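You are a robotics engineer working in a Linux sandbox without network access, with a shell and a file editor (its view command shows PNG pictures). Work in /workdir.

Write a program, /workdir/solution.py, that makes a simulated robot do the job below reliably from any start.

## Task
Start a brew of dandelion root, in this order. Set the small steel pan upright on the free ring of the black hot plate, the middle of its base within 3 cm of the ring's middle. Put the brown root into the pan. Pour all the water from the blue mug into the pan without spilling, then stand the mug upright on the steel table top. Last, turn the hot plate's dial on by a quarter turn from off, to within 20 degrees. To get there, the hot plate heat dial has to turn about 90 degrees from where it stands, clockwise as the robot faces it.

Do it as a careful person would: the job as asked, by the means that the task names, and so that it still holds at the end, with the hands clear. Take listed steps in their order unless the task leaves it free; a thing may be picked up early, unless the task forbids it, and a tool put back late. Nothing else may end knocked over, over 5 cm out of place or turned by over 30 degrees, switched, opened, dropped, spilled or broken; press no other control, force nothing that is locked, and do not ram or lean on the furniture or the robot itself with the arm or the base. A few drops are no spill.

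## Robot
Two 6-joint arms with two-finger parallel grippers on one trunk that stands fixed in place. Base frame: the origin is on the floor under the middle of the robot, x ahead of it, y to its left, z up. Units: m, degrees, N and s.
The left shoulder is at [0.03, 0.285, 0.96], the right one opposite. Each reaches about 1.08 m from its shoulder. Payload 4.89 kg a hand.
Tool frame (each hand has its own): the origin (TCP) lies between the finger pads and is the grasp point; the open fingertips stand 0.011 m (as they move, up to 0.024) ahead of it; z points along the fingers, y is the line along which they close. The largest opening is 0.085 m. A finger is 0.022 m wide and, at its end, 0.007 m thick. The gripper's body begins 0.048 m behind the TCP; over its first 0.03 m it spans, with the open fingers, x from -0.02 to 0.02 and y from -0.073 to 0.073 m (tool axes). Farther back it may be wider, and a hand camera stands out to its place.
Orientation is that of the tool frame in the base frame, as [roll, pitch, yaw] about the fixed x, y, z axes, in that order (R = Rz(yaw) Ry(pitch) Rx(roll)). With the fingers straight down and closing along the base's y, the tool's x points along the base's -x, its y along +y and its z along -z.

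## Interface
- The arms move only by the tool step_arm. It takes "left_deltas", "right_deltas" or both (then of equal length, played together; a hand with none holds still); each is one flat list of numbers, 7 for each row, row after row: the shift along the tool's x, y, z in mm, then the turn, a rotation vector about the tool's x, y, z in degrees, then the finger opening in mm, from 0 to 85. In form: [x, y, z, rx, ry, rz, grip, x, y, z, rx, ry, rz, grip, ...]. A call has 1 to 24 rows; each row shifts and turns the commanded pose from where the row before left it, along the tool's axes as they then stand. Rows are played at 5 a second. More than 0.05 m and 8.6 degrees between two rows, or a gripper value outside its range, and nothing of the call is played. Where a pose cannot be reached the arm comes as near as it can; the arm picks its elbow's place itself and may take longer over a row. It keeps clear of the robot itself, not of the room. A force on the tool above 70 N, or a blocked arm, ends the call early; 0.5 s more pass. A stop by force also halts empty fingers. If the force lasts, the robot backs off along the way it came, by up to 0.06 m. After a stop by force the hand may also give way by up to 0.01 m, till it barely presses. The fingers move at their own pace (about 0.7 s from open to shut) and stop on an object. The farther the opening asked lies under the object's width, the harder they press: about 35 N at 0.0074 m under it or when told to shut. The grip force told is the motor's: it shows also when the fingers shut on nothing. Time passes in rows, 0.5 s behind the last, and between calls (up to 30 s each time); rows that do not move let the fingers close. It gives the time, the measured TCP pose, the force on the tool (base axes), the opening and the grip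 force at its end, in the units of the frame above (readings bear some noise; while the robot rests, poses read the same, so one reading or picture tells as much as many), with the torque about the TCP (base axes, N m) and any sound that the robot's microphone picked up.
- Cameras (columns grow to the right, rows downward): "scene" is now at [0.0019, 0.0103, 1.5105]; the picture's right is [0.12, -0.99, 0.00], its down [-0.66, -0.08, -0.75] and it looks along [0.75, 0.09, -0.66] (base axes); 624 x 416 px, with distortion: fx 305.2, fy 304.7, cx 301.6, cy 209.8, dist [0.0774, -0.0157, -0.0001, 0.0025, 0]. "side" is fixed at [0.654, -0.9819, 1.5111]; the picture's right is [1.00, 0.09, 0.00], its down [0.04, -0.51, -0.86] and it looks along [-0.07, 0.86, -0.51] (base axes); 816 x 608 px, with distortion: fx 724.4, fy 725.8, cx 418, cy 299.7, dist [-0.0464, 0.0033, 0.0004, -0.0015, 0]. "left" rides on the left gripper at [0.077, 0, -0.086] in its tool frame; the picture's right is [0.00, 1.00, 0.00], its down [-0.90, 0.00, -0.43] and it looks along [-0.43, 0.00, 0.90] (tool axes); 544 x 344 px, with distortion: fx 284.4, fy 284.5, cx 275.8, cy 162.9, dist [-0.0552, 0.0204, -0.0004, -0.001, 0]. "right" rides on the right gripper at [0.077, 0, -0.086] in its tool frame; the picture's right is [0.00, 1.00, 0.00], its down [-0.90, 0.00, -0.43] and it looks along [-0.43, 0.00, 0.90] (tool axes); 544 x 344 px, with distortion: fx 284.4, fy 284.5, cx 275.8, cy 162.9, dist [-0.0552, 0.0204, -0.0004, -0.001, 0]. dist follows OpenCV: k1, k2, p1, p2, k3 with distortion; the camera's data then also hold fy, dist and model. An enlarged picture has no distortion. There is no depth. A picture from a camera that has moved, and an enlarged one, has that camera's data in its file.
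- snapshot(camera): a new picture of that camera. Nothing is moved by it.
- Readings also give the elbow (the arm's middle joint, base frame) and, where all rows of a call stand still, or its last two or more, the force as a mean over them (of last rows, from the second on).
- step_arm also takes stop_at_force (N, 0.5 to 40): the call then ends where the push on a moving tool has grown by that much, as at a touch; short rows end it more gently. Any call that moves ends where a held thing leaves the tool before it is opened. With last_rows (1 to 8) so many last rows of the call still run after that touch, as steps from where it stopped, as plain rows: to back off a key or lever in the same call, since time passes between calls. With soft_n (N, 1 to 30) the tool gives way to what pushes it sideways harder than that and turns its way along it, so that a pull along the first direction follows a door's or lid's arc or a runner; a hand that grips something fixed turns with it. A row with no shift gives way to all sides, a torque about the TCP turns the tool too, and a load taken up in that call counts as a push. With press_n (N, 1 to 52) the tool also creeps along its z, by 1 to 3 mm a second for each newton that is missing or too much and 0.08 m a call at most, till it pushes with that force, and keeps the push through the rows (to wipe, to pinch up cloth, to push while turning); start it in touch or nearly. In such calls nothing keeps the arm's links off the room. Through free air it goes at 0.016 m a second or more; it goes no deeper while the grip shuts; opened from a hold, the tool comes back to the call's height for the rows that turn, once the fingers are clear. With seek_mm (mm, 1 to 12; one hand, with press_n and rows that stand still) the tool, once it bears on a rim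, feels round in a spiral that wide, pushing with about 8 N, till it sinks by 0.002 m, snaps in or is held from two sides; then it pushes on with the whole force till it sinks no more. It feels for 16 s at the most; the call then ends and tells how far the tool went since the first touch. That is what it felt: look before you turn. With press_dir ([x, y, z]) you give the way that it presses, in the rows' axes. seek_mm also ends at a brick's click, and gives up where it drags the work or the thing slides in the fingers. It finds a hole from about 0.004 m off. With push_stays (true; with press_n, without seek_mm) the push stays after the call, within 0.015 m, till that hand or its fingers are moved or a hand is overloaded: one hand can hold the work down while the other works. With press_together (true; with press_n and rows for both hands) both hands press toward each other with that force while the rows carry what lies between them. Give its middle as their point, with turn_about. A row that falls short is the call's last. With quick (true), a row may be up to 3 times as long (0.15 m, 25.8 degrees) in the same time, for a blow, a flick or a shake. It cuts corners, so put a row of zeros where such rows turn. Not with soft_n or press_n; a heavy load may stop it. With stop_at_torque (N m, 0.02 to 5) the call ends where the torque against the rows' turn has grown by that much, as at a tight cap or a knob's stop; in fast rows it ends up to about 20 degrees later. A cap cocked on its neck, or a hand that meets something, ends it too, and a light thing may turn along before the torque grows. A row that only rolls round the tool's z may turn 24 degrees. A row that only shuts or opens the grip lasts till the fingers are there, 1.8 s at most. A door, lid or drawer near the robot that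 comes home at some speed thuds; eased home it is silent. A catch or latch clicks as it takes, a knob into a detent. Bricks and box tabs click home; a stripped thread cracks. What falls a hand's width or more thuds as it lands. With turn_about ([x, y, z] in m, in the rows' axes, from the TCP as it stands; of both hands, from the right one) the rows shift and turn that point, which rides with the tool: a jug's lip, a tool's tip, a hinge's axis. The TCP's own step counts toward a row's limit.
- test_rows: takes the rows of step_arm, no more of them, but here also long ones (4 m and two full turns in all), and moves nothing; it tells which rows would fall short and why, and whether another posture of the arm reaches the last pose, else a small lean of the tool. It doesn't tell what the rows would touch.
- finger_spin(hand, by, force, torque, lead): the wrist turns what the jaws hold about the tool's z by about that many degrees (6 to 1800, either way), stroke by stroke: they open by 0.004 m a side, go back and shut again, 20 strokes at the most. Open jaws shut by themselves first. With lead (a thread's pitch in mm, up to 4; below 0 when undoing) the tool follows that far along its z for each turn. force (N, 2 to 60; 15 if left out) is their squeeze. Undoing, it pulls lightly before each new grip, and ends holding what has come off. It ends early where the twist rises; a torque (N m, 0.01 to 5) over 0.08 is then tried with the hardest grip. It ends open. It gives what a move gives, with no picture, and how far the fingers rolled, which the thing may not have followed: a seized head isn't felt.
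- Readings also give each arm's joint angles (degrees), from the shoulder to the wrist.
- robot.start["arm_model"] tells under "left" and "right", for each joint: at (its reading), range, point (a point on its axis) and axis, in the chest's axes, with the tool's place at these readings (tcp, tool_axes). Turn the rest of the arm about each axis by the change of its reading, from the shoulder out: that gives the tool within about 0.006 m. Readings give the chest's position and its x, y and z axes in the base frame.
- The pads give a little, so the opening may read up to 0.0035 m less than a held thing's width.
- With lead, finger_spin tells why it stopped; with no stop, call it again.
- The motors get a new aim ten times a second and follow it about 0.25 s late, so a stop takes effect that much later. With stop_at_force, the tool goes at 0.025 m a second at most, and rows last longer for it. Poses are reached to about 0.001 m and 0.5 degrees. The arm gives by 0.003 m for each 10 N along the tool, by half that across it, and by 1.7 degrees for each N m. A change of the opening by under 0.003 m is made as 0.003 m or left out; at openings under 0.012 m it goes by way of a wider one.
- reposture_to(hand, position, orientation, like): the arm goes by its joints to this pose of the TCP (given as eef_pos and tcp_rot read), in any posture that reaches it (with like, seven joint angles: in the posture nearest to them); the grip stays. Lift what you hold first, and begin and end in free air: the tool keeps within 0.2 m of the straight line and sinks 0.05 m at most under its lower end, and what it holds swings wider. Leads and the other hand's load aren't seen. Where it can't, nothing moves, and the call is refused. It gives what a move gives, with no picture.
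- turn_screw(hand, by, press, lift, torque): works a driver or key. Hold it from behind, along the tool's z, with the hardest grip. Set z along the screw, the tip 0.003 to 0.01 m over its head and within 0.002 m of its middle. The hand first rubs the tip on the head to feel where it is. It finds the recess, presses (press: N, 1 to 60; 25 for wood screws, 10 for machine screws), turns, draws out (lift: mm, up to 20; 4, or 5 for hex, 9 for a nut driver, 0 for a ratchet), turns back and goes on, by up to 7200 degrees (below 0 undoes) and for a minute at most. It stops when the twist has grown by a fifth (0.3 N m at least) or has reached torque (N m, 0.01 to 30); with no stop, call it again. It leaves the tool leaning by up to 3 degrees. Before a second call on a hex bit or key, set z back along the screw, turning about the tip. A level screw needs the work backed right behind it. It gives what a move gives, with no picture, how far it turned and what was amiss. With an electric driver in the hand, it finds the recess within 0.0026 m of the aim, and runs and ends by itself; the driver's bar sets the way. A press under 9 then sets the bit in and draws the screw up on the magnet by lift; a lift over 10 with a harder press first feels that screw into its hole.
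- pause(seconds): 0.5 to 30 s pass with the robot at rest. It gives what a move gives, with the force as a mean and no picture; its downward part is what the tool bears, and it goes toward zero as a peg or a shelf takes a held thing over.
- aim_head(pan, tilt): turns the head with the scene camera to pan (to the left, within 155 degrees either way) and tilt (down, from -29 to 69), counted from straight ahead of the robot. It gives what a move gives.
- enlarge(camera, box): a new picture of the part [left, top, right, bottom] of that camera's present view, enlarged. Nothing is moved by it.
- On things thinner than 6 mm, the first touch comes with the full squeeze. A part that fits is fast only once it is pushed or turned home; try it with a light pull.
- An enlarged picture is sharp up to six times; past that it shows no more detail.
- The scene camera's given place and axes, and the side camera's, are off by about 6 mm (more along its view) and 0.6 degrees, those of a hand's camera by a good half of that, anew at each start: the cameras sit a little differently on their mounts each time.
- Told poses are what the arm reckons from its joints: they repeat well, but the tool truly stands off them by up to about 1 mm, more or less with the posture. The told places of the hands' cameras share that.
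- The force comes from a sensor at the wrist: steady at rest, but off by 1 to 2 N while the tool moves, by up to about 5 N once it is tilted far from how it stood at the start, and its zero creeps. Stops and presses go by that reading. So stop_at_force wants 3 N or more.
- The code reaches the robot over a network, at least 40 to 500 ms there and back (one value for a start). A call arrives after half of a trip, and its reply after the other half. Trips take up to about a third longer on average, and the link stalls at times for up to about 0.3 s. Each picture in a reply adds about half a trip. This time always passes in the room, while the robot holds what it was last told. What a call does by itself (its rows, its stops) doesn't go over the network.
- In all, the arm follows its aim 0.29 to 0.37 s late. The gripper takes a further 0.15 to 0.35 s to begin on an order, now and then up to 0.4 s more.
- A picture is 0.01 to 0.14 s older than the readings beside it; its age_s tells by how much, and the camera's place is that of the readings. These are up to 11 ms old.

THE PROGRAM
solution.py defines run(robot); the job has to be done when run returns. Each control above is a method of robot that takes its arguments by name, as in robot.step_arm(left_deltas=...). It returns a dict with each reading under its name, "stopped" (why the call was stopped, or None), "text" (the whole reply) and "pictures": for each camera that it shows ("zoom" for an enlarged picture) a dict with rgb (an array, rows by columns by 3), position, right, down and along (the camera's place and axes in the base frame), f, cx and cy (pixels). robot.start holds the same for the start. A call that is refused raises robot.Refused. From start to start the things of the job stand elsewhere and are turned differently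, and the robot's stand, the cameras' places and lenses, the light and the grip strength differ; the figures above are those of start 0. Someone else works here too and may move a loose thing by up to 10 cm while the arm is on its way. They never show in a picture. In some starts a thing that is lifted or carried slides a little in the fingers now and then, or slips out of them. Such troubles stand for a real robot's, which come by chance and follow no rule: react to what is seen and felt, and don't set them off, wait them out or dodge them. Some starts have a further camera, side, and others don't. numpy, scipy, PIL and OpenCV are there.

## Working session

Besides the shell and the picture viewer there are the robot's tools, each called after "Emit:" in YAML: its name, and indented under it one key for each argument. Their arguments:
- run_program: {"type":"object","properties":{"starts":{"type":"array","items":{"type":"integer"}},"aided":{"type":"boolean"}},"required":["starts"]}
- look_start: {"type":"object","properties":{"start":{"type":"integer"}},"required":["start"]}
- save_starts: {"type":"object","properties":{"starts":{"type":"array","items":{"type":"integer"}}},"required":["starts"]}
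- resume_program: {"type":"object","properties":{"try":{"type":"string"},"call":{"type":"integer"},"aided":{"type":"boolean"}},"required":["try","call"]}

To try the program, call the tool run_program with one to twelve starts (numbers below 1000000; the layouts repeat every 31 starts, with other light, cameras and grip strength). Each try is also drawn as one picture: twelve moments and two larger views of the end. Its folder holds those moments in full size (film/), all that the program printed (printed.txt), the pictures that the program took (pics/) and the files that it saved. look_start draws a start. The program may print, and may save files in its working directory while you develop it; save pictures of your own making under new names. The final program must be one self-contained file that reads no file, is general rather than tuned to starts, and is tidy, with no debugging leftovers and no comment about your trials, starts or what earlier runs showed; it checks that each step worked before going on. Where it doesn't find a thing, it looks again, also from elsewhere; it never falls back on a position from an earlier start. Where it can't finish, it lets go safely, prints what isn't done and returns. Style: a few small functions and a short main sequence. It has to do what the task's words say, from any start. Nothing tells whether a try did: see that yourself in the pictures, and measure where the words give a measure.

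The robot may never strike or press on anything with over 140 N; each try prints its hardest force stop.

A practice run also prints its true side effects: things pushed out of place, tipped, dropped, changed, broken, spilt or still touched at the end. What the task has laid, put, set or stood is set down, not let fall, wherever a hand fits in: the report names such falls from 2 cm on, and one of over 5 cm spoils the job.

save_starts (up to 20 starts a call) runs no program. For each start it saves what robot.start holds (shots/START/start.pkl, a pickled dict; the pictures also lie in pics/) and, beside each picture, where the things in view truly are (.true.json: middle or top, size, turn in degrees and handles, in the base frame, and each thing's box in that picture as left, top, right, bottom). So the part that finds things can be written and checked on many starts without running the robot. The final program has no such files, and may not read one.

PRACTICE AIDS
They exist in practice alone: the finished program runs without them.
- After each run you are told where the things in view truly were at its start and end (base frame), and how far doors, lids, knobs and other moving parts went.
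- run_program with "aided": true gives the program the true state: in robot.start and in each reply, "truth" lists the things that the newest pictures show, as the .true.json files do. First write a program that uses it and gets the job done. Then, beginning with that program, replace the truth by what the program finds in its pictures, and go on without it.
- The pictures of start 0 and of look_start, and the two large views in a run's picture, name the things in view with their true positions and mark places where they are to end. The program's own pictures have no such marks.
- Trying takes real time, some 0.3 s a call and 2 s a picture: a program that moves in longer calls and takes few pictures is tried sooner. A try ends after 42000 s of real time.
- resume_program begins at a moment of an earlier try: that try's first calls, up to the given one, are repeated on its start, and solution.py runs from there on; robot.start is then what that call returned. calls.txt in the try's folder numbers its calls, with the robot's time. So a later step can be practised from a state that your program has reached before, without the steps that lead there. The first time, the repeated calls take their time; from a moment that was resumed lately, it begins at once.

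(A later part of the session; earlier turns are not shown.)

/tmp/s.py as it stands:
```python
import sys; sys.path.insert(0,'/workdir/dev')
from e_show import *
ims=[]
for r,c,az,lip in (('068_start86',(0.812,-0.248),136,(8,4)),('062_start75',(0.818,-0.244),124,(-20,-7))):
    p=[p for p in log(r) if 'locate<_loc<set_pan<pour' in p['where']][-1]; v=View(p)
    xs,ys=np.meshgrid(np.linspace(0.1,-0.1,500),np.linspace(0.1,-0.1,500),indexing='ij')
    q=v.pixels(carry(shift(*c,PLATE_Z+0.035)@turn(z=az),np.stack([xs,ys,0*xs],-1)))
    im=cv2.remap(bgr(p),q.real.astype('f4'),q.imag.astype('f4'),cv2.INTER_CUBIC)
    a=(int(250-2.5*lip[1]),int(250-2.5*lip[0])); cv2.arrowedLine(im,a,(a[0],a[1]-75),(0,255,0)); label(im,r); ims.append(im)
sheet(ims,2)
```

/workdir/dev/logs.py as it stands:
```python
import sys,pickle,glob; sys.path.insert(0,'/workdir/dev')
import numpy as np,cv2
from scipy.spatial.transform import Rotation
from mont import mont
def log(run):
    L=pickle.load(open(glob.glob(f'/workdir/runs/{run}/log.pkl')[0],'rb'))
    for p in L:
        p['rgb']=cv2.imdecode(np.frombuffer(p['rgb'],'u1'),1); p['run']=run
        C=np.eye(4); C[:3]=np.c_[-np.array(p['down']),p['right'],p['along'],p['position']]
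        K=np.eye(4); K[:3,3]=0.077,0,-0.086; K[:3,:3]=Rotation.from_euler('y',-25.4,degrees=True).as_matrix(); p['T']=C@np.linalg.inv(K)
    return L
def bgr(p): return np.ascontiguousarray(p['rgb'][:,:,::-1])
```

```bash
cd /workdir && cat dev/p_see.py
```

```text
# ---------------------------------------------------------------- seeing: models of the things are matched to pictures


def blur(image, sigma):
    return cv2.GaussianBlur(image, (0, 0), sigma)


class View:
    """A picture, as the features by which things are told: edges, darkness, blue and brown."""

    def __init__(self, picture, opening=None):
        self.picture, self.eye = picture, np.array(picture["position"])
        self.axes = np.array([picture["right"], picture["down"], picture["along"]])
        logs = np.log(blur(picture["rgb"].astype("f4"), 0.7) + 25)
        red, green, blue = logs.transpose(2, 0, 1)
        self.dark, self.blue = -logs.mean(2), blue - np.maximum(red, green)
        self.brown = np.minimum(blur(green - blue, 0.8), 3 * blur(red - green, 0.8))
        self.seen = np.pad(np.ones(np.subtract(red.shape, 4), "f4"), 2)
        for sign in (1, -1) if opening is not None else ():
            self.hide_finger(sign, opening / 2)
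        down, right = np.gradient(logs, axis=(0, 1))
        slope = np.mean((right + 1j * down) ** 2, axis=2)  # squared, so that light-to-dark counts like dark-to-light
        size = np.sqrt(np.abs(slope))
        edges = slope / (size + 1e-6) / (blur(size, 4) + 0.015)
        self.edges = blur(edges.real, 1.0) + 1j * blur(edges.imag, 1.0)

    def hide_finger(self, sign, aside):
        tool = np.eye(4)
        tool[:3] = np.c_[-self.axes[1], self.axes[0], self.axes[2], self.eye]
        tip = 0.026 - 7 * aside ** 2
        pad = [(x, aside + y, z) for x in (-0.012, 0.012) for y in (-0.001, 0.008) for z in (tip, tip - 0.04)]
        links = [(x, y, z) for x in (-0.014, 0.014) for y, z in (
            (aside, tip - 0.04), (aside + 0.024, tip - 0.034), (0.07, -0.06), (0.0, -0.062))]
        for corners in (pad, links):
            pixels = self.pixels(carry(tool @ inv(CAMERA), np.multiply(corners, (1, sign, 1))))
            cv2.fillConvexPoly(self.seen, cv2.convexHull(np.c_[pixels.real, pixels.imag].astype("i4")), 0)

    def scale(self, points):
        """Pixels to the metre at these points."""
        return self.picture["f"] / np.maximum((points - self.eye) @ self.axes[2], 0.01)

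    def pixels(self, points):
        """Where points show, as column + 1j * row."""
        camera, local = self.picture, (points - self.eye) @ self.axes.T
        x, y = (np.clip(local[..., k] / np.maximum(local[..., 2], 1e-3), -1.5, 1.5) for k in (0, 1))
        (k1, k2, p1, p2, k3), r2 = camera.get("dist", [0] * 5), x * x + y * y
        bulge = 1 + r2 * (k1 + r2 * (k2 + r2 * k3)) + 2 * (p1 * y + p2 * x)
        return (camera["cx"] + camera["f"] * (x * bulge + p2 * r2)
                + 1j * (camera["cy"] + camera.get("fy", camera["f"]) * (y * bulge + p1 * r2)))

    def at(self, image, pixels):
        return image[np.clip(pixels.imag + 0.5, 0, image.shape[0] - 1).astype(int),
                     np.clip(pixels.real + 0.5, 0, image.shape[1] - 1).astype(int)]

    def spots(self, height, step):
        """The points at this height that show at every so many pixels."""
        rows, columns = np.mgrid[0:self.seen.shape[0]:step, 0:self.seen.shape[1]:step].reshape(2, -1)
        camera = self.picture
        rays = np.c_[columns - camera["cx"], rows - camera["cy"], np.full(len(rows), camera["f"])] @ self.axes
        rays = rays[rays[:, 2] < -0.25 * camera["f"]]
        return self.eye + rays * (height - self.eye[2]) / rays[:, 2:]

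    def mean(self, values, pixels):
        """The mean over what isn't hidden, scaled down where much is."""
        seen = self.at(self.seen, pixels)
        return (values * seen).sum(-1) / np.maximum(seen.sum(-1), 0.6 * seen.shape[-1])

    def outline(self, poses, *lines):
        """For each pose, how well the picture's edges follow these lines of a model."""
        traces = [self.pixels(placed(poses, line)) for line in lines]
        middles = np.hstack([(trace[:, 1:] + trace[:, :-1]) / 2 for trace in traces])
        courses = np.hstack([np.diff(trace) for trace in traces]) + 1e-9
        return self.mean(np.minimum(-(self.at(self.edges, middles) * courses.conj() / courses).real, 1.5), middles)

    def rod(self, feature, poses, line, radii, cap):
        """For each pose, by how much a rod along this line stands out in a feature from what lies on both sides of it."""
        points = placed(poses, line)
        trace = self.pixels(points)
        course, half = np.gradient(trace, axis=1) + 1e-9, radii * self.scale(points)
        across = 1j * course / np.abs(course)
        inside = np.mean([self.at(feature, trace + across * half * k) for k in (-0.6, 0, 0.6)], 0)
        left, right = (self.at(feature, trace + across * (1.15 * half + 2.5) * k) for k in (-1, 1))
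        return self.mean(np.clip((inside - np.maximum(left, right)) / cap, -1, 1), trace)


def peaks(score, poses, count, apart=0.012):
    """The best few of these poses that aren't next to a better one."""
    scores = np.concatenate([[]] + [score(poses[k:k + 5000]) for k in range(0, len(poses), 5000)])
    while count and len(poses):
        best, count = poses[scores.argmax()], count - 1
        yield best
        far = np.linalg.norm(poses[:, :3, 3] - best[:3, 3], axis=1) > apart
        poses, scores = poses[far], scores[far]


def refine(score, pose, **reach):
    """The best pose within this reach of the given one, as (score, pose)."""
    for part in (1, 0.25, 0.08):
        poses = pose @ nudges(**{way: np.linspace(-far, far, 9) * part for way, far in reach.items()})
        scores = score(poses)
        pose = poses[scores.argmax()]
    return scores.max(), pose


def best_above(least, fits):
    score, pose = max(fits, key=first, default=(0, None))
    NOTE('fit', score)
    return pose if score > least else None


def best_heading(score, pose):
    return next(peaks(score, pose @ nudges(yaw=np.arange(0, 360, 2)), 1))


def hoop(radius, z, count=32):
    return circle(radius, z, count)[[*range(count), 0]]


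PLATE_TOP = [np.linspace((*a, PLATE_Z), (*b, PLATE_Z), 17) for a, b in (
    ((-0.176, -0.14), (0.143, -0.14)), ((0.143, -0.14), (0.143, 0.14)),
    ((0.143, 0.14), (-0.176, 0.14)), ((-0.176, 0.14), (-0.176, -0.14)))]


def find_plate(view):
    """The hot plate's frame, by the two circles of its ring and the outline of its top."""
    def ring(poses):
        return view.outline(poses, hoop(0.104, PLATE_Z), hoop(0.044, PLATE_Z, 16))

    def whole(poses):
        return np.sqrt(np.maximum(ring(poses), 0) * np.maximum(view.outline(poses, *PLATE_TOP), 0))

    spots = view.spots(PLATE_Z, 2) * (1, 1, 0)
    spots = spots[np.linalg.norm(spots, axis=1) < 1.3]
    found = [refine(whole, best_heading(whole, refine(ring, pose, x=0.006, y=0.006)[1]), x=0.003, y=0.003, yaw=3)
             for pose in peaks(ring, poses_at(spots), 5)]
    return best_above(0.8, found)


def sides(line, half_widths):
    return [line + np.outer(half_widths, (0, sign, 0)) for sign in (1, -1)]


RIMS = {"pan": hoop(0.0695, 0.07), "mug": hoop(0.0425, 0.078)}
PAN_HANDLE = np.linspace((0.075, 0, 0.055), (0.2, 0, 0.086), 16), np.interp(range(16), (4, 12), (0.0105, 0.015))
ROOT_BENDS = (-1.1, 0, 1.1)
MUG_HANDLE = carry(shift(0.05, 0, 0.045) @ turn(x=90), circle(0.022, count=16)[[4, 3, 2, 1, 0, 15]]), np.full(6, 0.0075)


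def find_vessel(view, vessel, spots, guess):
    """A vessel that stands on one of these spots, by its rim and its handle."""
    def rim(poses):
        return view.outline(poses, RIMS[vessel.name])

    def handle(poses):
        if vessel is MUG:
            return 0.4 * view.outline(poses, *sides(*MUG_HANDLE)) + view.rod(view.blue, poses, *MUG_HANDLE, 0.25)
        return 0.6 * (view.outline(poses, *sides(*PAN_HANDLE)) + view.rod(view.dark, poses, *PAN_HANDLE, 0.35).clip(0))

    fits = [refine(rim, pose, x=0.005, y=0.005) for pose in peaks(rim, poses_at(spots), 8)]
    for rim_score, pose in sorted(fits, key=first, reverse=True):
        pose = best_heading(handle, pose)
        handle_score = handle(pose[None])[0]
        skin = view.at(view.blue, view.pixels(carry(pose, np.r_[circle(MUG.wall, 0.04, 16), MUG_HANDLE[0]])))
        is_blue = np.sort(skin)[-5:].mean() > np.median(view.blue) + 0.14
        if rim_score > 0.7: NOTE(vessel.name, rim_score, handle_score, np.sort(skin)[-5:].mean() - np.median(view.blue))
        if rim_score < (0.72 if handle_score > 0.8 else 0.85) or vessel is MUG and not is_blue:
            continue
        if handle_score > 0.33 or vessel is MUG and guess is None:
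            return pose
        if vessel is PAN and guess is not None and gap(pose, guess)[0] < 0.02:  # a black handle over the black plate
            return shift(*(pose - guess)[:3, 3]) @ guess
    return None


def root_likeness(view, poses, bend=0.0):
    along = np.linspace(-0.063, 0.063, 15)
    line, radii = np.c_[along, bend * (along - 0.015) ** 2, 0 * along], 0.005 + 0.043 * along
    brown = view.rod(view.brown, poses, line[6:], radii[6:], 0.25)
    shape = view.outline(poses, *sides(line, radii)) + view.rod(view.dark, poses, line, radii, 0.5)
    return np.sqrt(np.maximum(brown, 0) * np.maximum(shape, 0))


def find_root(view, poses, least):
    """The root near one of these poses: a tapered, slightly bent rod that is darker and browner than its ground."""
    return best_above(least, [refine(partial(root_likeness, view, bend=bend), pose @ turn(z=flip), x=0.024, y=0.004, yaw=8)
                              for pose in peaks(partial(root_likeness, view), poses, 3, 0.04)
                              for bend in ROOT_BENDS for flip in (0, 180)])


def find_root_in_pan(view, pan):
    lies = product(range(0, 360, 6), np.arange(-0.03, 0.031, 0.003))
    return find_root(view, np.array([root_pose(pan, *lie) for lie in lies]), 0.3)


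def footholds(view, plate, height):
    """The places on the table and on the hot plate above which something at this height would show."""
    found = []
    for level in (TABLE_Z, PLATE_Z):
        spots = view.spots(level + height, 2) - (0, 0, height)
        x, y, _ = carry(inv(plate), spots).T
        on_plate, in_oven = (abs(x + 0.0165) < 0.16) & (abs(y) < 0.14), (x > -0.125) & (y > 0.425)
        found.append(spots[(abs(x) < 0.288) & (y > -0.25) & (y < 0.9) & ~in_oven & (on_plate == (level == PLATE_Z))])
    return np.concatenate(found)


def find(view, thing, plate, guess=None):
    """The pose of a thing on the table or the hot plate, or None. A close look at a guess has to be surer."""
    if thing is not ROOT:
        return find_vessel(view, thing, footholds(view, plate, thing.height), guess)
    spots = footholds(view, plate, 0.007) + (0, 0, 0.007)
    browner = view.at(view.brown - blur(view.brown, 8), view.pixels(spots))
    poses = poses_at(spots[np.argsort(browner)[-400:]])[:, None] @ nudges(yaw=np.arange(0, 360, 10))
    return find_root(view, poses.reshape(-1, 4, 4), 0.5 if guess is None else 0.62)


def silhouette(view, vessel, pose):
    """The lines of a vessel that show from the camera: its rim, the near side of its foot and its two flanks."""
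    x, y, _ = carry(inv(pose), view.eye)
    angles = np.arctan2(y, x) + np.arccos(min(vessel.wall / np.hypot(x, y), 1)) * np.linspace(-1, 1, 13)
    foot = np.c_[vessel.wall * np.cos(angles), vessel.wall * np.sin(angles), np.full(13, 0.003)]
    flanks = [np.linspace(end, end + (0, 0, vessel.height - 0.01), 9) for end in foot[[0, -1]]]
    return [RIMS[vessel.name], foot * (0.97, 0.97, 1)] + flanks


def refit(view, thing, pose):
    """The pose of a thing that is expected within about a centimetre of the given one, or None."""
    if thing is ROOT:
        return best_above(0.35, [refine(partial(root_likeness, view, bend=bend), pose, x=0.012, y=0.012) for bend in ROOT_BENDS])
    lines = silhouette(view, MUG, pose) if thing is MUG else [RIMS["pan"], hoop(0.06, 0.005, 24)]
    around = np.arange(-0.1, 0.1, 0.003)
    elsewhere = view.outline(pose @ nudges(x=around, y=around), *lines).max()
    return best_above(max(0.4, elsewhere - 0.05), [refine(lambda poses: view.outline(poses, *lines), pose, x=0.012, y=0.012)])


def facing(point, poses):
    """These poses of a round thing, each turned about its own z to have x toward a point."""
    return poses @ nudges(yaw=bearing(np.einsum("nij,ni->jn", poses[:, :3, :3], point - poses[:, :3, 3])))


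def find_held_mug(view, mug, tool):
    """The mug in the fingers, where it may have slid and turned from this pose: by its outline and its blue side."""
    rim, foot, *flanks = silhouette(view, MUG, facing(view.eye, mug[None])[0])
    blue = np.clip(view.blue - np.median(view.blue[view.seen == 0]), 0, 0.2) / 0.2  # bluer than the fingers
    grip = tool @ shift(z=0.01)

    def blueness(poses, out):
        wider = 1 + np.array([out, out, 0]) / MUG.wall
        pixels = view.pixels(placed(poses, np.r_[foot - (0, 0, out), foot + (0, 0, 0.07 + out), np.vstack(flanks) * wider]))
        return view.mean(view.at(blue, pixels), pixels)

    def likeness(poses):
        poses = facing(view.eye, poses)
        contrast = np.mean([blueness(poses, -out) - blueness(poses, out) for out in (0.002, 0.006, 0.015)], 0)
        askew = np.linalg.det((inv(poses) @ grip)[:, :2, [1, 3]])  # pinching fingers close toward the mug's axis
        return contrast + view.outline(poses, rim, foot, *flanks) - 0.2 * (askew / 0.01) ** 2

    random, middle = np.random.default_rng(0), np.zeros(6)
    spread = np.diag(np.square([0.008, 0.001, 0.012, 8, 14, 6]))
    for _ in range(14):
        slides = random.multivariate_normal(middle, spread, 1200)
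        poses = grip @ poses_at(slides[:, :3], slides[:, 3:]) @ inv(grip) @ mug
        scores = likeness(poses)
        best = slides[np.argsort(scores)[-60:]]
        middle, spread = best.mean(0), 1.4 * np.cov(best.T)
    seen = poses[scores.argmax()]
    return best_above(0.85, [(scores.max(), seen @ turn(z=-bearing((inv(mug) @ seen)[:3, 0])))])


def find_dial(view, plate):
    """The dial, turned about its x as its bar stands, or None."""
    face = carry(shift(-0.014) @ turn(y=90), hoop(0.0155, 0))
    bar = sides(np.linspace((-0.023, 0, -0.014), (-0.023, 0, 0.014), 17), np.full(17, 0.0038))

    def likeness(poses):
        return (view.outline(poses, face) + view.outline(poses, *bar)) / 2

    shifts = np.arange(-0.012, 0.0121, 0.0008)
    poses = plate @ DIAL @ nudges(y=shifts, z=shifts, roll=np.arange(-40, 140, 5))
    return best_above(0.45, [refine(likeness, pose, y=0.001, z=0.001, roll=6) for pose in peaks(likeness, poses, 3, 0.002)])
```

```bash
cd /workdir && cat dev/dbg.sh; for r in 094_start103 094_start110 094_start105; do echo == $r; cat runs/$r/debug.txt | grep -v '^  \. fit' | cut -c1-170 | head -90; done
```

```text
grep -v "truth" /workdir/runs/$1/debug.txt | grep -v "@ guesses" | grep -v centred | sed 's/^ *//; s/^\. //; s/ *fit / /; s/<[a-z_<]*$//' | tr '\n' ';' | cut -c1-${2:-2500}; echo
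== 094_start103
  . pan 1.07 0.79 0.0204 @ guesses<set_pan
  . mug 1.34 0.88 0.39 @ guesses<set_pan
  . pan 0.92 0.88 0.1 @ locate<_loc<set_pan
  = pan 0.096 0.341 0.900 -180 err -3 -4 0
      truth milk pan (0.892, 0.104, 0.951, 175, 2) at play<squeeze<pinch<move_vessel<set_pan
      truth milk pan (0.894, 0.108, 0.972, 175, 3) at play<move<pinch<move_vessel<set_pan
      truth milk pan (0.861, -0.098, 1.089, 109, 3) at play<move<go<carry<stand<move_vessel<set_pan
      truth milk pan (0.868, -0.172, 1.09, 90, 3) at play<move<go<carry<stand<move_vessel<set_pan
      truth milk pan (0.868, -0.173, 1.014, 89, 2) at play<feel<stand<move_vessel<set_pan
  . stood at [0.     0.0001 0.0022] 0.0091 @ stand<move_vessel<set_pan
  . pan 1.07 0.8 0.011 @ locate<_loc<move_vessel
  = pan -0.000 -0.003 0.965 90 err 2 -3 0
  . pan 1.12 0.8 0.0031 @ locate<_loc<set_pan
  = pan 0.001 -0.004 0.965 90 err 1 -4 0
  = root -0.211 0.203 0.907 -135 err -2 3 0
  . root touch -0.001 tilt 0.0 @ take_root<add_root
  . root grip 0.0105 11.3 6.52 @ take_root<add_root
      truth dandelion root (0.652, -0.038, 0.937, -137, 1) at play<move<take_root<add_root
      truth dandelion root (0.89, -0.25, 1.096, -112, 33) at play<move<go<add_root
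      truth dandelion root (0.89, -0.251, 1.041, -112, 33) at play<move<add_root
      truth dandelion root (0.889, -0.25, 1.013, -112, 32) at play<feel<add_root
  . laid [0.0003 0.0002 0.0013] 0.0105 12.0 @ add_root
  . pan 1.09 0.47 0.06 @ locate<_loc<set_pan
  = pan 0.002 -0.008 0.965 92 err -3 -6 3
  . mug 1.4 1.09 0.4 @ locate<_loc<take_mug
  = mug -0.215 0.397 0.900 -70 err 3 1 1
  . pour plan 0.65 @ take_mug<pour_water
      truth enamel mug (0.659, 0.137, 0.941, -80, 1) at play<squeeze<pinch<take_mug<pour_water
      truth enamel mug (0.661, 0.134, 0.967, -83, 4) at play<move<pinch<take_mug<pour_water
      truth enamel mug (0.769, -0.103, 1.124, -24, 3) at play<move<go<carry<take_mug<pour_water
      truth enamel mug (0.9, -0.308, 1.122, 32, 4) at play<move<go<carry<take_mug<pour_water
  . pan 0.97 0.5 0.11 @ glance<take_mug<pour_water
  . glance (np.float64(0.011275375264355667), np.float64(16.00000000000004)) @ glance<take_mug<pour_water
  . mug tilt 1.06 slid 0.006 1 0.0101 @ check_mug<pour_water
  . pour 0.78 (np.float64(0.006356797352923755), np.float64(1.0658108317646904)) @ pour_water
      truth enamel mug (0.898, -0.312, 1.126, 32, 3) at play<move<go<carry<pour_water
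      truth enamel mug (0.905, -0.321, 1.112, 33, 28) at play<move<pour_water
      truth enamel mug (0.883, -0.282, 1.106, 38, 111) at play<move<pour_water
  . mug tilt 115.28 slid 0.004 1 0.0101 @ check_mug<pour_water
      truth enamel mug (0.904, -0.318, 1.11, 34, 26) at play<move<pour_water
      truth enamel mug (0.898, -0.307, 1.125, 31, 7) at play<move<pour_water
      truth enamel mug (0.716, 0.039, 1.075, 6, 7) at play<move<go<carry<stand<stand_mug
      truth enamel mug (0.718, 0.04, 1.021, 6, 7) at play<move<go<carry<stand<stand_mug
  . mug tilt 2.46 slid 0.003 2 0.0101 @ check_mug<stand<stand_mug
      truth enamel mug (0.717, 0.037, 0.971, 6, 5) at play<move<stand<stand_mug
      truth enamel mug (0.718, 0.038, 0.944, 6, 5) at play<feel<stand<stand_mug
  . stood at [0.0001 0.0005 0.0034] 0.0101 @ stand<stand_mug
      truth enamel mug (0.718, 0.036, 0.94, 2, 0) at play<squeeze<stand<stand_mug
  . mug 1.42 0.95 0.42 @ locate<_loc<stand_mug
  = mug -0.165 0.281 0.900 4 err 2 2 2
  . dial [ 0.     -0.0029  0.0003] -0.99 @ read_dial<turn_dial
  . centred [ 0.0002 -0.0035 -0.0001] 0.5 0.0333 @ twist_dial<turn_dial
  . centred [ 0.0001 -0.0011 -0.0003] 0.35 0.0333 @ twist_dial<turn_dial
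  . centred [-0.0002 -0.0011  0.    ] 0.21 0.0333 @ twist_dial<turn_dial
    92 play<move<twist_dial<turn_dial ['heard: click']
  . dial [ 0.     -0.0026  0.0012] 89.86 @ read_dial<turn_dial
The brew is started.
calls 97 clock 202.6
== 094_start110
  . pan 1.1 1.38 0.0317 @ guesses<set_pan
  . mug 1.38 0.78 0.4 @ guesses<set_pan
  . pan 1.06 0.67 0.12 @ locate<_loc<set_pan
  = pan 0.125 0.281 0.900 180 err -5 4 0
      truth milk pan (0.915, 0.09, 0.949, 175, 0) at play<squeeze<pinch<move_vessel<set_pan
      truth milk pan (0.915, 0.085, 0.969, 177, 6) at play<move<pinch<move_vessel<set_pan
      truth milk pan (0.83, -0.056, 1.076, 123, 9) at play<move<go<carry<stand<move_vessel<set_pan
      truth milk pan (0.862, -0.133, 1.077, 93, 9) at play<move<go<carry<stand<move_vessel<set_pan
      truth milk pan (0.862, -0.134, 1.011, 92, 9) at play<feel<stand<move_vessel<set_pan
  . stood at [ 0.0003 -0.0001  0.013 ] 0.0084 @ stand<move_vessel<set_pan
      truth milk pan (0.862, -0.143, 1.014, 91, 0) at play<squeeze<stand<move_vessel<set_pan
  . pan 1.11 0.46 0.0121 @ locate<_loc<move_vessel
  = pan -0.007 -0.014 0.965 92 err 2 3 1
  . pan 1.13 0.56 0.0109 @ locate<_loc<set_pan
  = pan -0.006 -0.014 0.965 92 err 1 2 1
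  = root -0.265 0.144 0.907 -85 err 1 -1 1
  . root touch -0.0019 tilt 0.0 @ take_root<add_root
      truth dandelion root (0.596, -0.061, 0.908, -85, 0) at play<squeeze<take_root<add_root
  . root grip 0.0104 15.0 6.52 @ take_root<add_root
      truth dandelion root (0.596, -0.06, 0.939, -86, 0) at play<move<take_root<add_root
      truth dandelion root (0.878, -0.215, 1.1, -109, 33) at play<move<go<add_root
      truth dandelion root (0.879, -0.215, 1.043, -109, 33) at play<move<add_root
      truth dandelion root (0.88, -0.215, 1.012, -110, 32) at play<feel<add_root
  . laid [ 0.0007  0.0006 -0.0014] 0.0104 14.8 @ add_root
  . pan 1.11 0.5 0.0076 @ locate<_loc<set_pan
  = pan -0.008 -0.014 0.965 90 err 1 4 -1
  . mug 1.4 0.87 0.39 @ locate<_loc<take_mug
  = mug -0.229 0.577 0.900 8 err -2 2 0
  . pour plan 0.58 @ take_mug<pour_water
      truth enamel mug (0.649, 0.369, 0.942, 9, 2) at play<squeeze<pinch<take_mug<pour_water
      truth enamel mug (0.652, 0.369, 0.966, 9, 4) at play<move<pinch<take_mug<pour_water
      truth enamel mug (0.684, 0.048, 1.123, 20, 8) at play<move<go<carry<take_mug<pour_water
      truth enamel mug (0.884, -0.264, 1.124, 41, 8) at play<move<go<carry<take_mug<pour_water
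  . pan 0.92 0.43 0.13 @ glance<take_mug<pour_water
  . glance (np.float64(0.02775605967310935), np.float64(5.999999999999904)) @ glance<take_mug<pour_water
  . mug tilt 2.82 slid 0.006 3 0.0104 @ check_mug<pour_water
  . pour 0.59 (np.float64(0.006705448132248462), np.float64(2.841818565284844)) @ pour_water
      truth enamel mug (0.877, -0.269, 1.125, 42, 6) at play<move<go<carry<pour_water
      truth enamel mug (0.883, -0.28, 1.108, 43, 26) at play<move<pour_water
      truth enamel mug (0.868, -0.252, 1.101, 32, 108) at play<move<pour_water
  . mug tilt 113.52 slid 0.007 3 0.0099 @ check_mug<pour_water
      truth enamel mug (0.879, -0.28, 1.113, 43, 27) at play<move<pour_water
      truth enamel mug (0.874, -0.27, 1.129, 40, 10) at play<move<pour_water
      truth enamel mug (0.702, 0.084, 1.08, 16, 12) at play<move<go<carry<stand<stand_mug
      truth enamel mug (0.703, 0.084, 1.029, 15, 13) at play<move<go<carry<stand<stand_mug
  . mug tilt 10.88 slid 0.012 11 0.0097 @ check_mug<stand<stand_mug
      truth enamel mug (0.706, 0.087, 0.968, 15, 2) at play<move<stand<stand_mug
      truth enamel mug (0.706, 0.087, 0.941, 15, 2) at play<feel<stand<stand_mug
  . stood at [0.0005 0.0004 0.0036] 0.0097 @ stand<stand_mug
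      truth enamel mug (0.707, 0.085, 0.94, 11, 0) at play<squeeze<stand<stand_mug
  . mug 1.42 0.86 0.4 @ locate<_loc<stand_mug
  = mug -0.166 0.283 0.900 12 err 4 -4 1
  . dial [-0.      0.0009  0.0032] -0.75 @ read_dial<turn_dial
  . centred [-0.0002  0.002  -0.0008] 0.45 0.0332 @ twist_dial<turn_dial
  . centred [-0.0001 -0.      0.    ] 0.2 0.0332 @ twist_dial<turn_dial
  . centred [ 0.     -0.0004 -0.0006] 0.13 0.0332 @ twist_dial<turn_dial
    92 play<move<twist_dial<turn_dial ['heard: click']
  . dial [-0.     -0.0009  0.0026] 90.99 @ read_dial<turn_dial
The brew is started.
calls 97 clock 191.1
== 094_start105
  . pan 1.02 0.66 0.0331 @ guesses<set_pan
  . mug 1.32 0.83 0.48 @ guesses<set_pan
  . pan 1.21 1.13 -0.0099 @ locate<_loc<set_pan
  = pan 0.069 0.306 0.900 180 err -2 1 0
      truth milk pan (0.807, 0.169, 0.949, 178, 0) at play<squeeze<pinch<move_vessel<set_pan
      truth milk pan (0.807, 0.165, 0.973, 180, 3) at play<move<pinch<move_vessel<set_pan
      truth milk pan (0.753, 0.008, 1.089, 126, 2) at play<move<go<carry<stand<move_vessel<set_pan
      truth milk pan (0.809, -0.077, 1.09, 95, 2) at play<move<go<carry<stand<move_vessel<set_pan
      truth milk pan (0.81, -0.075, 1.014, 95, 1) at play<feel<stand<move_vessel<set_pan
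  . stood at [0.0007 0.0009 0.0024] 0.0084 @ stand<move_vessel<set_pan
  . pan 1.06 0.52 0.0102 @ locate<_loc<move_vessel
  = pan 0.002 -0.004 0.965 96 err -3 -3 -0
  . pan 1.07 0.65 0.0085 @ locate<_loc<set_pan
  = pan 0.003 -0.004 0.965 98 err -3 -4 2
  = root -0.229 0.006 0.907 86 err -0 0 2
  . root touch -0.0009 tilt 15.0 @ take_root<add_root
      truth dandelion root (0.587, -0.144, 0.908, 88, 1) at play<squeeze<take_root<add_root
  . root grip 0.0116 21.3 7.44 @ take_root<add_root
      truth dandelion root (0.587, -0.145, 0.937, 88, 1) at play<move<take_root<add_root
      truth dandelion root (0.843, -0.151, 1.099, 80, 35) at play<move<go<add_root
      truth dandelion root (0.844, -0.15, 1.043, 80, 35) at play<move<add_root
      truth dandelion root (0.844, -0.151, 1.015, 81, 34) at play<feel<add_root
  . laid [-0.      0.0001  0.0019] 0.0116 19.6 @ add_root
      truth dandelion root (0.838, -0.148, 1.008, 85, 67) at play<squeeze<add_root
  . pan 1.01 0.64 0.0103 @ locate<_loc<set_pan
  = pan 0.002 -0.005 0.965 96 err -3 -3 -0
  . mug 1.35 0.78 0.48 @ locate<_loc<take_mug
  = mug -0.245 0.252 0.900 -0 err 2 -2 0
  . pour plan 0.7 @ take_mug<pour_water
      truth enamel mug (0.588, 0.108, 0.942, 4, 2) at play<squeeze<pinch<take_mug<pour_water
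      truth enamel mug (0.588, 0.107, 0.969, 4, 4) at play<move<pinch<take_mug<pour_water
      truth enamel mug (0.816, -0.099, 1.124, -25, 4) at play<move<go<carry<take_mug<pour_water
  . pan 1.07 0.44 0.0097 @ glance<take_mug<pour_water
  . glance (np.float64(0.007870835347324101), np.float64(1.999999999999765)) @ glance<take_mug<pour_water
  . mug tilt 3.76 slid 0.006 4 0.0108 @ check_mug<pour_water
  . pour 0.49 (np.float64(0.006164042824796107), np.float64(3.8123410543443645)) @ pour_water
      truth enamel mug (0.814, -0.102, 1.122, -25, 5) at play<move<go<carry<pour_water
      truth enamel mug (0.815, -0.086, 1.104, -25, 28) at play<move<pour_water
      truth enamel mug (0.814, -0.113, 1.1, 0, 113) at play<move<pour_water
  . mug tilt 116.93 slid 0.002 2 0.0108 @ check_mug<pour_water
      truth enamel mug (0.816, -0.088, 1.105, -25, 27) at play<move<pour_water
      truth enamel mug (0.816, -0.104, 1.124, -25, 6) at play<move<pour_water
      truth enamel mug (0.663, 0.119, 1.02, -16, 6) at play<move<go<carry<stand<stand_mug
  . mug tilt 0.67 slid 0.003 1 0.0108 @ check_mug<stand<stand_mug
      truth enamel mug (0.662, 0.122, 0.969, -15, 6) at play<move<stand<stand_mug
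      truth enamel mug (0.662, 0.121, 0.945, -15, 6) at play<feel<stand<stand_mug
  . stood at [ 0.     -0.0008  0.0049] 0.0108 @ stand<stand_mug
      truth enamel mug (0.664, 0.123, 0.94, -11, 0) at play<squeeze<stand<stand_mug
  . mug 1.35 0.6 0.45 @ locate<_loc<stand_mug
  = mug -0.163 0.273 0.900 -10 err 3 -3 1
  . dial [0.     0.0033 0.0024] -0.0 @ read_dial<turn_dial
      truth dandelion root (0.838, -0.148, 1.007, 86, 70) at play<feel<twist_dial<turn_dial
  . centred [-0.0001 -0.0003 -0.0008] 0.38 0.0332 @ twist_dial<turn_dial
  . centred [-0.0002 -0.0015 -0.0006] 0.33 0.0332 @ twist_dial<turn_dial
      truth dandelion root (0.832, -0.147, 1.004, 92, 93) at play<move<twist_dial<turn_dial
  . centred [-0.0004 -0.0014 -0.0005] 0.29 0.0332 @ twist_dial<turn_dial
    91 play<move<twist_dial<turn_dial ['heard: click']
  . dial [-0.      0.0018  0.0027] 90.48 @ read_dial<turn_dial
The brew is started.
calls 96 clock 204.4
```

```bash
cd /workdir && cat dev/e_lip.py; python dev/e_lip.py '094*'; cat dev/e_grip.py; python dev/e_grip.py '094*'; cat dev/mk_look.py
```

```text
from e_show import *
from e_base import _seen
for r in runs(*sys.argv[1:]):
  L=log(r)
  for p in L:
    t=_seen(p,'enamel mug')
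    if 'check_mug<pour_water' in p['where'] and t and t['tilt']>80:
        pan=rt=None
        for q in L:
            if q['call']<p['call'] and _seen(q,'dandelion root'): rt=_seen(q,'dandelion root')
            if q['call']<p['call'] and _seen(q,'milk pan'): pan=tpose('pan',q)
        v=View(p,p['width']); best=None
        for wall in (1,-1):
          for lean in (28,38,48):
            spot=shift(0.00008*lean,wall*MUG.wall,0.058+0.00022*lean)@turn(x=-wall*HANG)@aim(0,lean)@shift(z=-0.005); E=p['T']@inv(spot)
            if np.linalg.norm(carry(E,(0,0,.04))-t['centre'])<(best[0] if best else 9): best=np.linalg.norm(carry(E,(0,0,.04))-t['centre']),E
        P=find_held_mug(v,best[1],p['T'])
        if P is None: print(r,'none'); continue
        rim=carry(P,circle(0.043,0.08,360)); lip=rim[rim[:,2].argmin()]; d=P[:3,2]*(1,1,0); d/=np.linalg.norm(d); F=shift(*pan[:3,3])@turn(z=bearing(d))
        R=inv(F)@shift(*rt['centre'])@turn(z=rt['yaw'])
        T=inv(F)@p['T']
        print(r[4:],'az',round(bearing(d)),'lip',(carry(inv(F),lip)*1000).round(),'tilt',round(np.degrees(np.arccos(P[2,2]))),t['tilt'],'root',(R[:3,3]*1000).round(),round(heading(R)), 'tcp',(T[:3,3]*1000).round(),'body',(carry(T,(0,0,-0.11))*1000).round(),'cam',(carry(T,(0.08,0,-0.098))*1000).round())
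start102 az 117 lip [-14.  16.  88.] tilt 111 104 root [ -7. -15.  42.] -36 tcp [ 14.  -0. 161.] body [102.  59. 192.] cam [ 46.  96. 237.]
start103 az 122 lip [-21.  17.  91.] tilt 113 111 root [-15. -22.  47.] 126 tcp [  5.   6. 165.] body [ 89.  77. 171.] cam [ 34. 120. 211.]
start104 az 120 lip [-24.  18.  90.] tilt 119 113 root [-15. -22.  49.] -7 tcp [  4.  -2. 158.] body [ 94.  59. 177.] cam [ 43.  97. 227.]
start105 az -94 lip [-19. -20.  89.] tilt 117 113 root [-6. 24. 43.] 179 tcp [  7.  -6. 160.] body [ 88. -80. 166.] cam [  32. -121.  207.]
start106 az 116 lip [-25.  22.  89.] tilt 116 109 root [-22. -14.  49.] -24 tcp [  1.  -6. 159.] body [ 90.  53. 187.] cam [ 35.  90. 233.]
start107 az 25 lip [-26.  27.  89.] tilt 116 113 root [ -6. -22.  47.] 7 tcp [ -6.  53. 154.] body [101.  27. 157.] cam [ 77. -13. 223.]
start108 az 142 lip [-17.  22.  90.] tilt 115 112 root [-25. -21.  50.] -28 tcp [ 14.  12. 162.] body [ 98.  83. 169.] cam [ 42. 126. 208.]
start109 az -101 lip [-24. -25.  91.] tilt 116 112 root [-1. 26. 43.] 166 tcp [  7.  -8. 167.] body [ 87. -83. 177.] cam [  29. -123.  216.]
start110 az 117 lip [-19.  20.  89.] tilt 113 109 root [ -6. -18.  47.] 133 tcp [ 10.  15. 162.] body [ 93.  86. 170.] cam [ 36. 130. 208.]
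start111 az 122 lip [-13.  16.  98.] tilt 103 98 root [ -2. -20.  39.] 175 tcp [  2.   6. 175.] body [ 90.  70. 192.] cam [ 33. 120. 221.]
start90 az -106 lip [-16. -28.  90.] tilt 113 112 root [-9. 16. 46.] 9 tcp [  9. -18. 163.] body [101. -79. 164.] cam [  52. -130.  205.]
start98 az 129 lip [-22.  15.  91.] tilt 118 113 root [ -3. -16.  39.] 174 tcp [ 14.   6. 164.] body [ 92.  83. 172.] cam [ 32. 122. 212.]
from e_base import *
from e_base import _seen
rows=[]
for r in runs(*sys.argv[1:]):
  if not os.path.exists('/workdir/runs/%s/debug.txt'%r): continue
  G=[l.split() for l in open('/workdir/runs/%s/debug.txt'%r) if 'root grip' in l]
  E=[l.split() for l in open('/workdir/runs/%s/debug.txt'%r) if '= root' in l]
  P=[p for p in log(r) if 'confirm<take_root' in p['where']]
  if not G or not P: continue
  p=P[0]; R=tpose('root',p); T=inv(R)@p['T']@shift(z=HOVER+0.024)
  along=T[0,3]-T[0,2]/T[2,2]*(T[2,3]+0.0055); est=along-float(E[0][7])/1000
  rows.append((round(along*1000),round(est*1000),round(np.degrees(np.arcsin(T[0,2]))),round(np.degrees(np.arcsin(T[1,2]))),float(G[0][3])*1000,float(G[0][4]),r[9:]))
for x in sorted(rows): print('%d %d ln%d tl%d w%.1f F%.0f #%s'%x,end=' | ')
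14 15 ln20 tl0 w10.4 F13 #90 | 14 16 ln20 tl0 w10.5 F11 #103 | 16 16 ln20 tl0 w10.4 F11 #108 | 16 17 ln20 tl1 w10.4 F17 #107 | 18 18 ln20 tl-7 w9.9 F25 #106 | 19 18 ln20 tl0 w10.4 F15 #110 | 24 26 ln0 tl8 w12.1 F18 #98 | 27 24 ln0 tl0 w12.5 F13 #102 | 31 23 ln0 tl-15 w11.6 F18 #109 | 33 33 ln0 tl-15 w11.6 F21 #105 | 42 35 ln0 tl0 w13.2 F12 #111 | 42 36 ln0 tl0 w12.0 F18 #104 | # usage: python dev/mk_look.py RUN -> solution.py that looks round the pan (resume after the mug was stood)
import sys; sys.path.insert(0,'/workdir/dev')
from e_base import *
L=log(sys.argv[1]); T=tplate(L)
src=''.join(open('/workdir/dev/%s.py'%p).read() for p in('p_core','p_plan','p_see','p_job'))
src+='''
def NOTE(*a): pass
def run(robot):
    b=Bench(robot); b.plate=np.array(%r)
    b.hand,b.idle=list(b.hands.values())[::1 if b.plate[1,3]>0 else -1]
    b.places['pan']=b.plate@shift(z=PLATE_Z); b.places['mug']=b.plate@shift(-0.17,0.28,TABLE_Z)
    ims=[]
    for v in b.views(carry(b.plate,(0,0,PLATE_Z)),0.36,count=4):
        xs,ys=np.meshgrid(np.linspace(0.22,-0.22,440),np.linspace(0.22,-0.22,440),indexing='ij')
        q=v.pixels(carry(shift(*b.plate[:2,3],PLATE_Z)@turn(z=%s),np.stack([xs,ys,0*xs],-1)))
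        im=cv2.remap(v.picture['rgb'][:,:,::-1].copy(),q.real.astype('f4'),q.imag.astype('f4'),cv2.INTER_CUBIC)
        im=(255*(im/255.)**0.6).astype('u1'); cv2.circle(im,(220,220),65,(0,255,0)); ims.append(im)
    ims+=[ims[0]*0]*(4-len(ims))
    cv2.imwrite('look.png',np.vstack([np.hstack(ims[:2]),np.hstack(ims[2:])]))
'''%(T.tolist(),sys.argv[2])
open('/workdir/solution.py','w').write(src)
print([p['call'] for p in L if 'locate<stand_mug' in p['where']])
```

```bash
cd /workdir && ls runs/094_start105 runs/094_start105/film; cat runs/094_start105/printed.txt; sed -n 1,100p runs/094_start105/calls.txt | cut -c1-200 | sed -n 28,52p; cat dev/e_rip.py; cat dev/x_z.sh; cat dev/x_mk2.py
```

```text
runs/094_start105:
calls.txt
debug.txt
film
film.png
log.pkl
pics
printed.txt
solution.py

runs/094_start105/film:
00_0s.png
01_15s.png
02_37s.png
03_54s.png
04_69s.png
05_90s.png
06_102s.png
07_125s.png
08_142s.png
09_161s.png
10_193s.png
11_205s.png
28 64.7 s step_arm
29 64.9 s snapshot
30 68.5 s step_arm
31 68.7 s snapshot
32 71.5 s step_arm
33 71.7 s snapshot
34 75.9 s step_arm
35 76.1 s snapshot
36 77.3 s step_arm
37 79.7 s step_arm
38 81.3 s step_arm
39 82.3 s step_arm
40 83.9 s step_arm
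41 85.3 s step_arm
42 90.0 s step_arm
43 90.2 s snapshot
44 92.0 s step_arm
45 94.4 s step_arm
46 96.2 s step_arm
47 98.2 s step_arm
48 100.3 s step_arm
49 100.5 s snapshot
50 102.0 s step_arm
51 102.2 s snapshot
52 105.5 s step_arm
from e_base import *
from e_base import _seen
for r in runs(*sys.argv[1:]):
  L=log(r)
  for p in L[::-1]:
    if 'root_is_in_pan' in p['where'] and _seen(p,'dandelion root'):
        v=View(p,p['width']); t=_seen(p,'dandelion root'); tp=tpose('pan',p)
        pan=refit(v,PAN,tp,x=0.012,y=0.012); R=find_root_in_pan(v,pan)
        if R is None: print(r,'none'); break
        T=shift(*t['centre'])@turn(z=t['yaw']); d=inv(T)@R
        print(r[4:],'true rel pan',(carry(inv(T),tp[:3,3])*-1000).round(),'tilt',t['tilt'],'err',(d[:3,3]*1000).round(),round(heading(d)),'slant',round(np.degrees(np.arccos(-v.axes[2][2]))))
        break
# usage: sh dev/x_z.sh RUN daz back y mode(stop|brisk)
python dev/x_mk2.py $1 "G=F@turn(z=$2)@shift(y=$4); P=lambda t: G@ppose(t,$3)@H
hand.move(lifted(P(0),0.03),step=0.02,twist=4)
hand.move(*[P(t) for t in (0,15,30)],step=0.015,twist=3)
for T in ((np.arange(34,71,6),np.arange(76,83,6),np.arange(88,116,7)) if '$5'=='stop' else (np.linspace(30,115,25)[1:],)):
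    hand.play([P(t) for t in T]); robot.pause(seconds=0.8)
hand.move(*[P(t) for t in (90,60,30,0)],lifted(P(0),0.1),step=0.02)
b=Bench(robot); b.plate=PLATE; b.hand=hand; b.idle=b.hands['left']; hand.move(shift(-0.1,0.3,0.1)@hand.pose)
sv=View(robot.snapshot(camera='scene')['pictures']['scene']); c=sv.pixels(carry(F,(0,0,0.02)))
v=View(robot.enlarge(camera='scene',box=[int(c.real-60),int(c.imag-40),int(c.real+60),int(c.imag+40)])['pictures']['zoom'])
im=v.picture['rgb'][:,:,::-1].copy(); im=(255*(im/255.)**0.7).astype('u1')
for a in range(0,360,30):
    q=v.pixels(F[:3,3]+carry(turn(z=a),(0.1,0,0))); cv2.putText(im,str((a+180)%360-180),(int(q.real),int(q.imag)),0,0.35,(0,255,0))
q=v.pixels(carry(G,(-$3-0.075,0,0))); cv2.circle(im,(int(q.real),int(q.imag)),3,(0,0,255),-1)
cv2.imwrite('look.png',cv2.resize(im,(540,360)))"
# usage: python dev/x_mk2.py RUN az 'body' ; resume at the call before the tipping (4 before the 2nd check_mug)
import sys; sys.path.insert(0,'/workdir/dev')
from e_base import *
L=log(sys.argv[1]); P=[p for p in L if 'check_mug<pour_water' in p['where']]; last=P[-1]; T=tplate(L)
src=''.join(open('/workdir/dev/%s.py'%p).read() for p in('p_core','p_plan','p_see','p_job'))
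src+='''
def NOTE(*a): pass
from scipy.optimize import least_squares
Y0=-0.025; T1=np.array(%r); PANXY=%r; PLATE=np.array(%r)
def ppose(tilt,back=0.019):
    slope = np.radians(np.clip(tilt, 1, 90))
    rise = 0.018 + np.cos(slope) * min(MUG.height, (PAN.rim - back) / np.sin(slope))
    return shift(-back, 0, PAN.height + rise) @ turn(y=tilt) @ shift(-MUG.rim, 0, -MUG.height)
OLD0=lifted(ppose(0),0.03); OLD1=ppose(115)
def setup(robot):
    hand=Hand(robot,'left' if robot.start['left_grip_width']<0.03 else 'right'); hand.grip=0
    def frame(p): return shift(p[0],p[1],PLATE_Z)@turn(z=p[2])
    def res(p): return ((frame(p)@OLD1@inv(OLD0)@inv(frame(p))@hand.pose-T1)[:3]*(0.1,0.1,0.1,1)).ravel()
    s=min((least_squares(res,[*hand.pose[:2,3],a]) for a in (0,120,240)),key=lambda s:s.cost)
    F=frame(s.x); F=F@shift(y=carry(inv(F),PANXY+[0])[1]+Y0); H=inv(F@OLD0)@hand.pose; print(inv(H)[:3,3],H[:3,3])
    return hand,frame([*PANXY,s.x[2]]),H
def run(robot):
    hand,F,H=setup(robot)
'''%(last['T'].tolist(),[t['top'][:2] for p in L for t in p['truth'] if t['name']=='pan'][-1],T.tolist())
src+=''.join('    '+l+'\n' for l in sys.argv[2].split('\n'))
open('/workdir/solution.py','w').write(src)
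print('resume at call',last['call']-4)
```

```bash
cd /workdir && python dev/mk_look.py 094_start110 117
```

```text
[]
```

```bash
cd /workdir && python - <<'E'
import sys; sys.path.insert(0,'dev')
from e_base import *
for r in ('094_start110','094_start103'):
    print([(p['call'],p['where'][:32]) for p in log(r) if p['call']>55])
E
```

```text
[(63, 'glance<take_mug<pour_water'), (64, 'view<check_mug<pour_water'), (69, 'view<check_mug<pour_water'), (74, 'view<check_mug<stand<stand_mug'), (80, 'view<views<locate<_loc<stand_mug'), (82, 'view<views<read_dial<turn_dial'), (96, 'view<views<read_dial<turn_dial')]
[(63, 'glance<take_mug<pour_water'), (64, 'view<check_mug<pour_water'), (69, 'view<check_mug<pour_water'), (74, 'view<check_mug<stand<stand_mug'), (80, 'view<views<locate<_loc<stand_mug'), (82, 'view<views<read_dial<turn_dial'), (96, 'view<views<read_dial<turn_dial')]
```

Emit:
resume_program:
  try: "094_start110"
  call: 80

```text
start 110: the program ran to its end; ended at 177 s after 7 calls; force stops 0; side effects: spilled 17 ml or g; something was spilt; picture: runs/095_start110/film.png
truly, at the start (base frame, m): milk pan middle [0.907, 0.086, 0.949], turned 180.0 degrees; hot plate top [0.865, -0.2, 0.965], turned -90.0 degrees; dandelion root middle [0.599, -0.06, 0.908], turned -85.0 degrees; enamel mug middle [0.648, 0.373, 0.94], turned 8.0 degrees; cooking table top top [0.874, 0.15, 0.9], turned -90.0 degrees; hot plate heat dial middle [0.669, -0.28, 0.937], turned to 210.0 degrees (shut 210.0, open 0.0)
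truly, at the end (base frame, m): milk pan middle [0.862, -0.143, 1.014], turned 91.0 degrees; hot plate top [0.865, -0.2, 0.965], turned -90.0 degrees; dandelion root middle [0.879, -0.215, 1.012], turned -110.0 degrees; pan top [0.86, -0.218, 0.97], turned 91.0 degrees; enamel mug middle [0.707, 0.085, 0.94], turned 11.0 degrees; cooking table top top [0.874, 0.15, 0.9], turned -90.0 degrees; hot plate heat dial middle [0.669, -0.28, 0.937], turned to 210.0 degrees (shut 210.0, open 0.0); hot plate middle [0.845, -0.2, 0.932], turned -90.0 degrees; hot plate plug middle [1.188, -0.12, 1.12], turned -90.0 degrees; hot plate cord middle [1.131, -0.136, 0.952]
truly, parts that move: hot plate heat dial turns from 210 (shut) to 0 (open) degrees: 210 at the start, 210 to 210 on the way, 210 at the end; mini oven temperature dial turns from 0 (shut) to 270 (open) degrees: -0 at the start, -0 to -0 on the way, -0 at the end; mini oven timer dial turns from 0 (shut) to 270 (open) degrees: -0 at the start, -0 to -0 on the way, -0 at the end; mini oven door turns from 0 (shut) to 88 (open) degrees: -0 at the start, -0 to -0 on the way, -0 at the end; kettle lid turns from 0 (shut) to 82 (open) degrees: -0 at the start, -0 to -0 on the way, -0 at the end
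```

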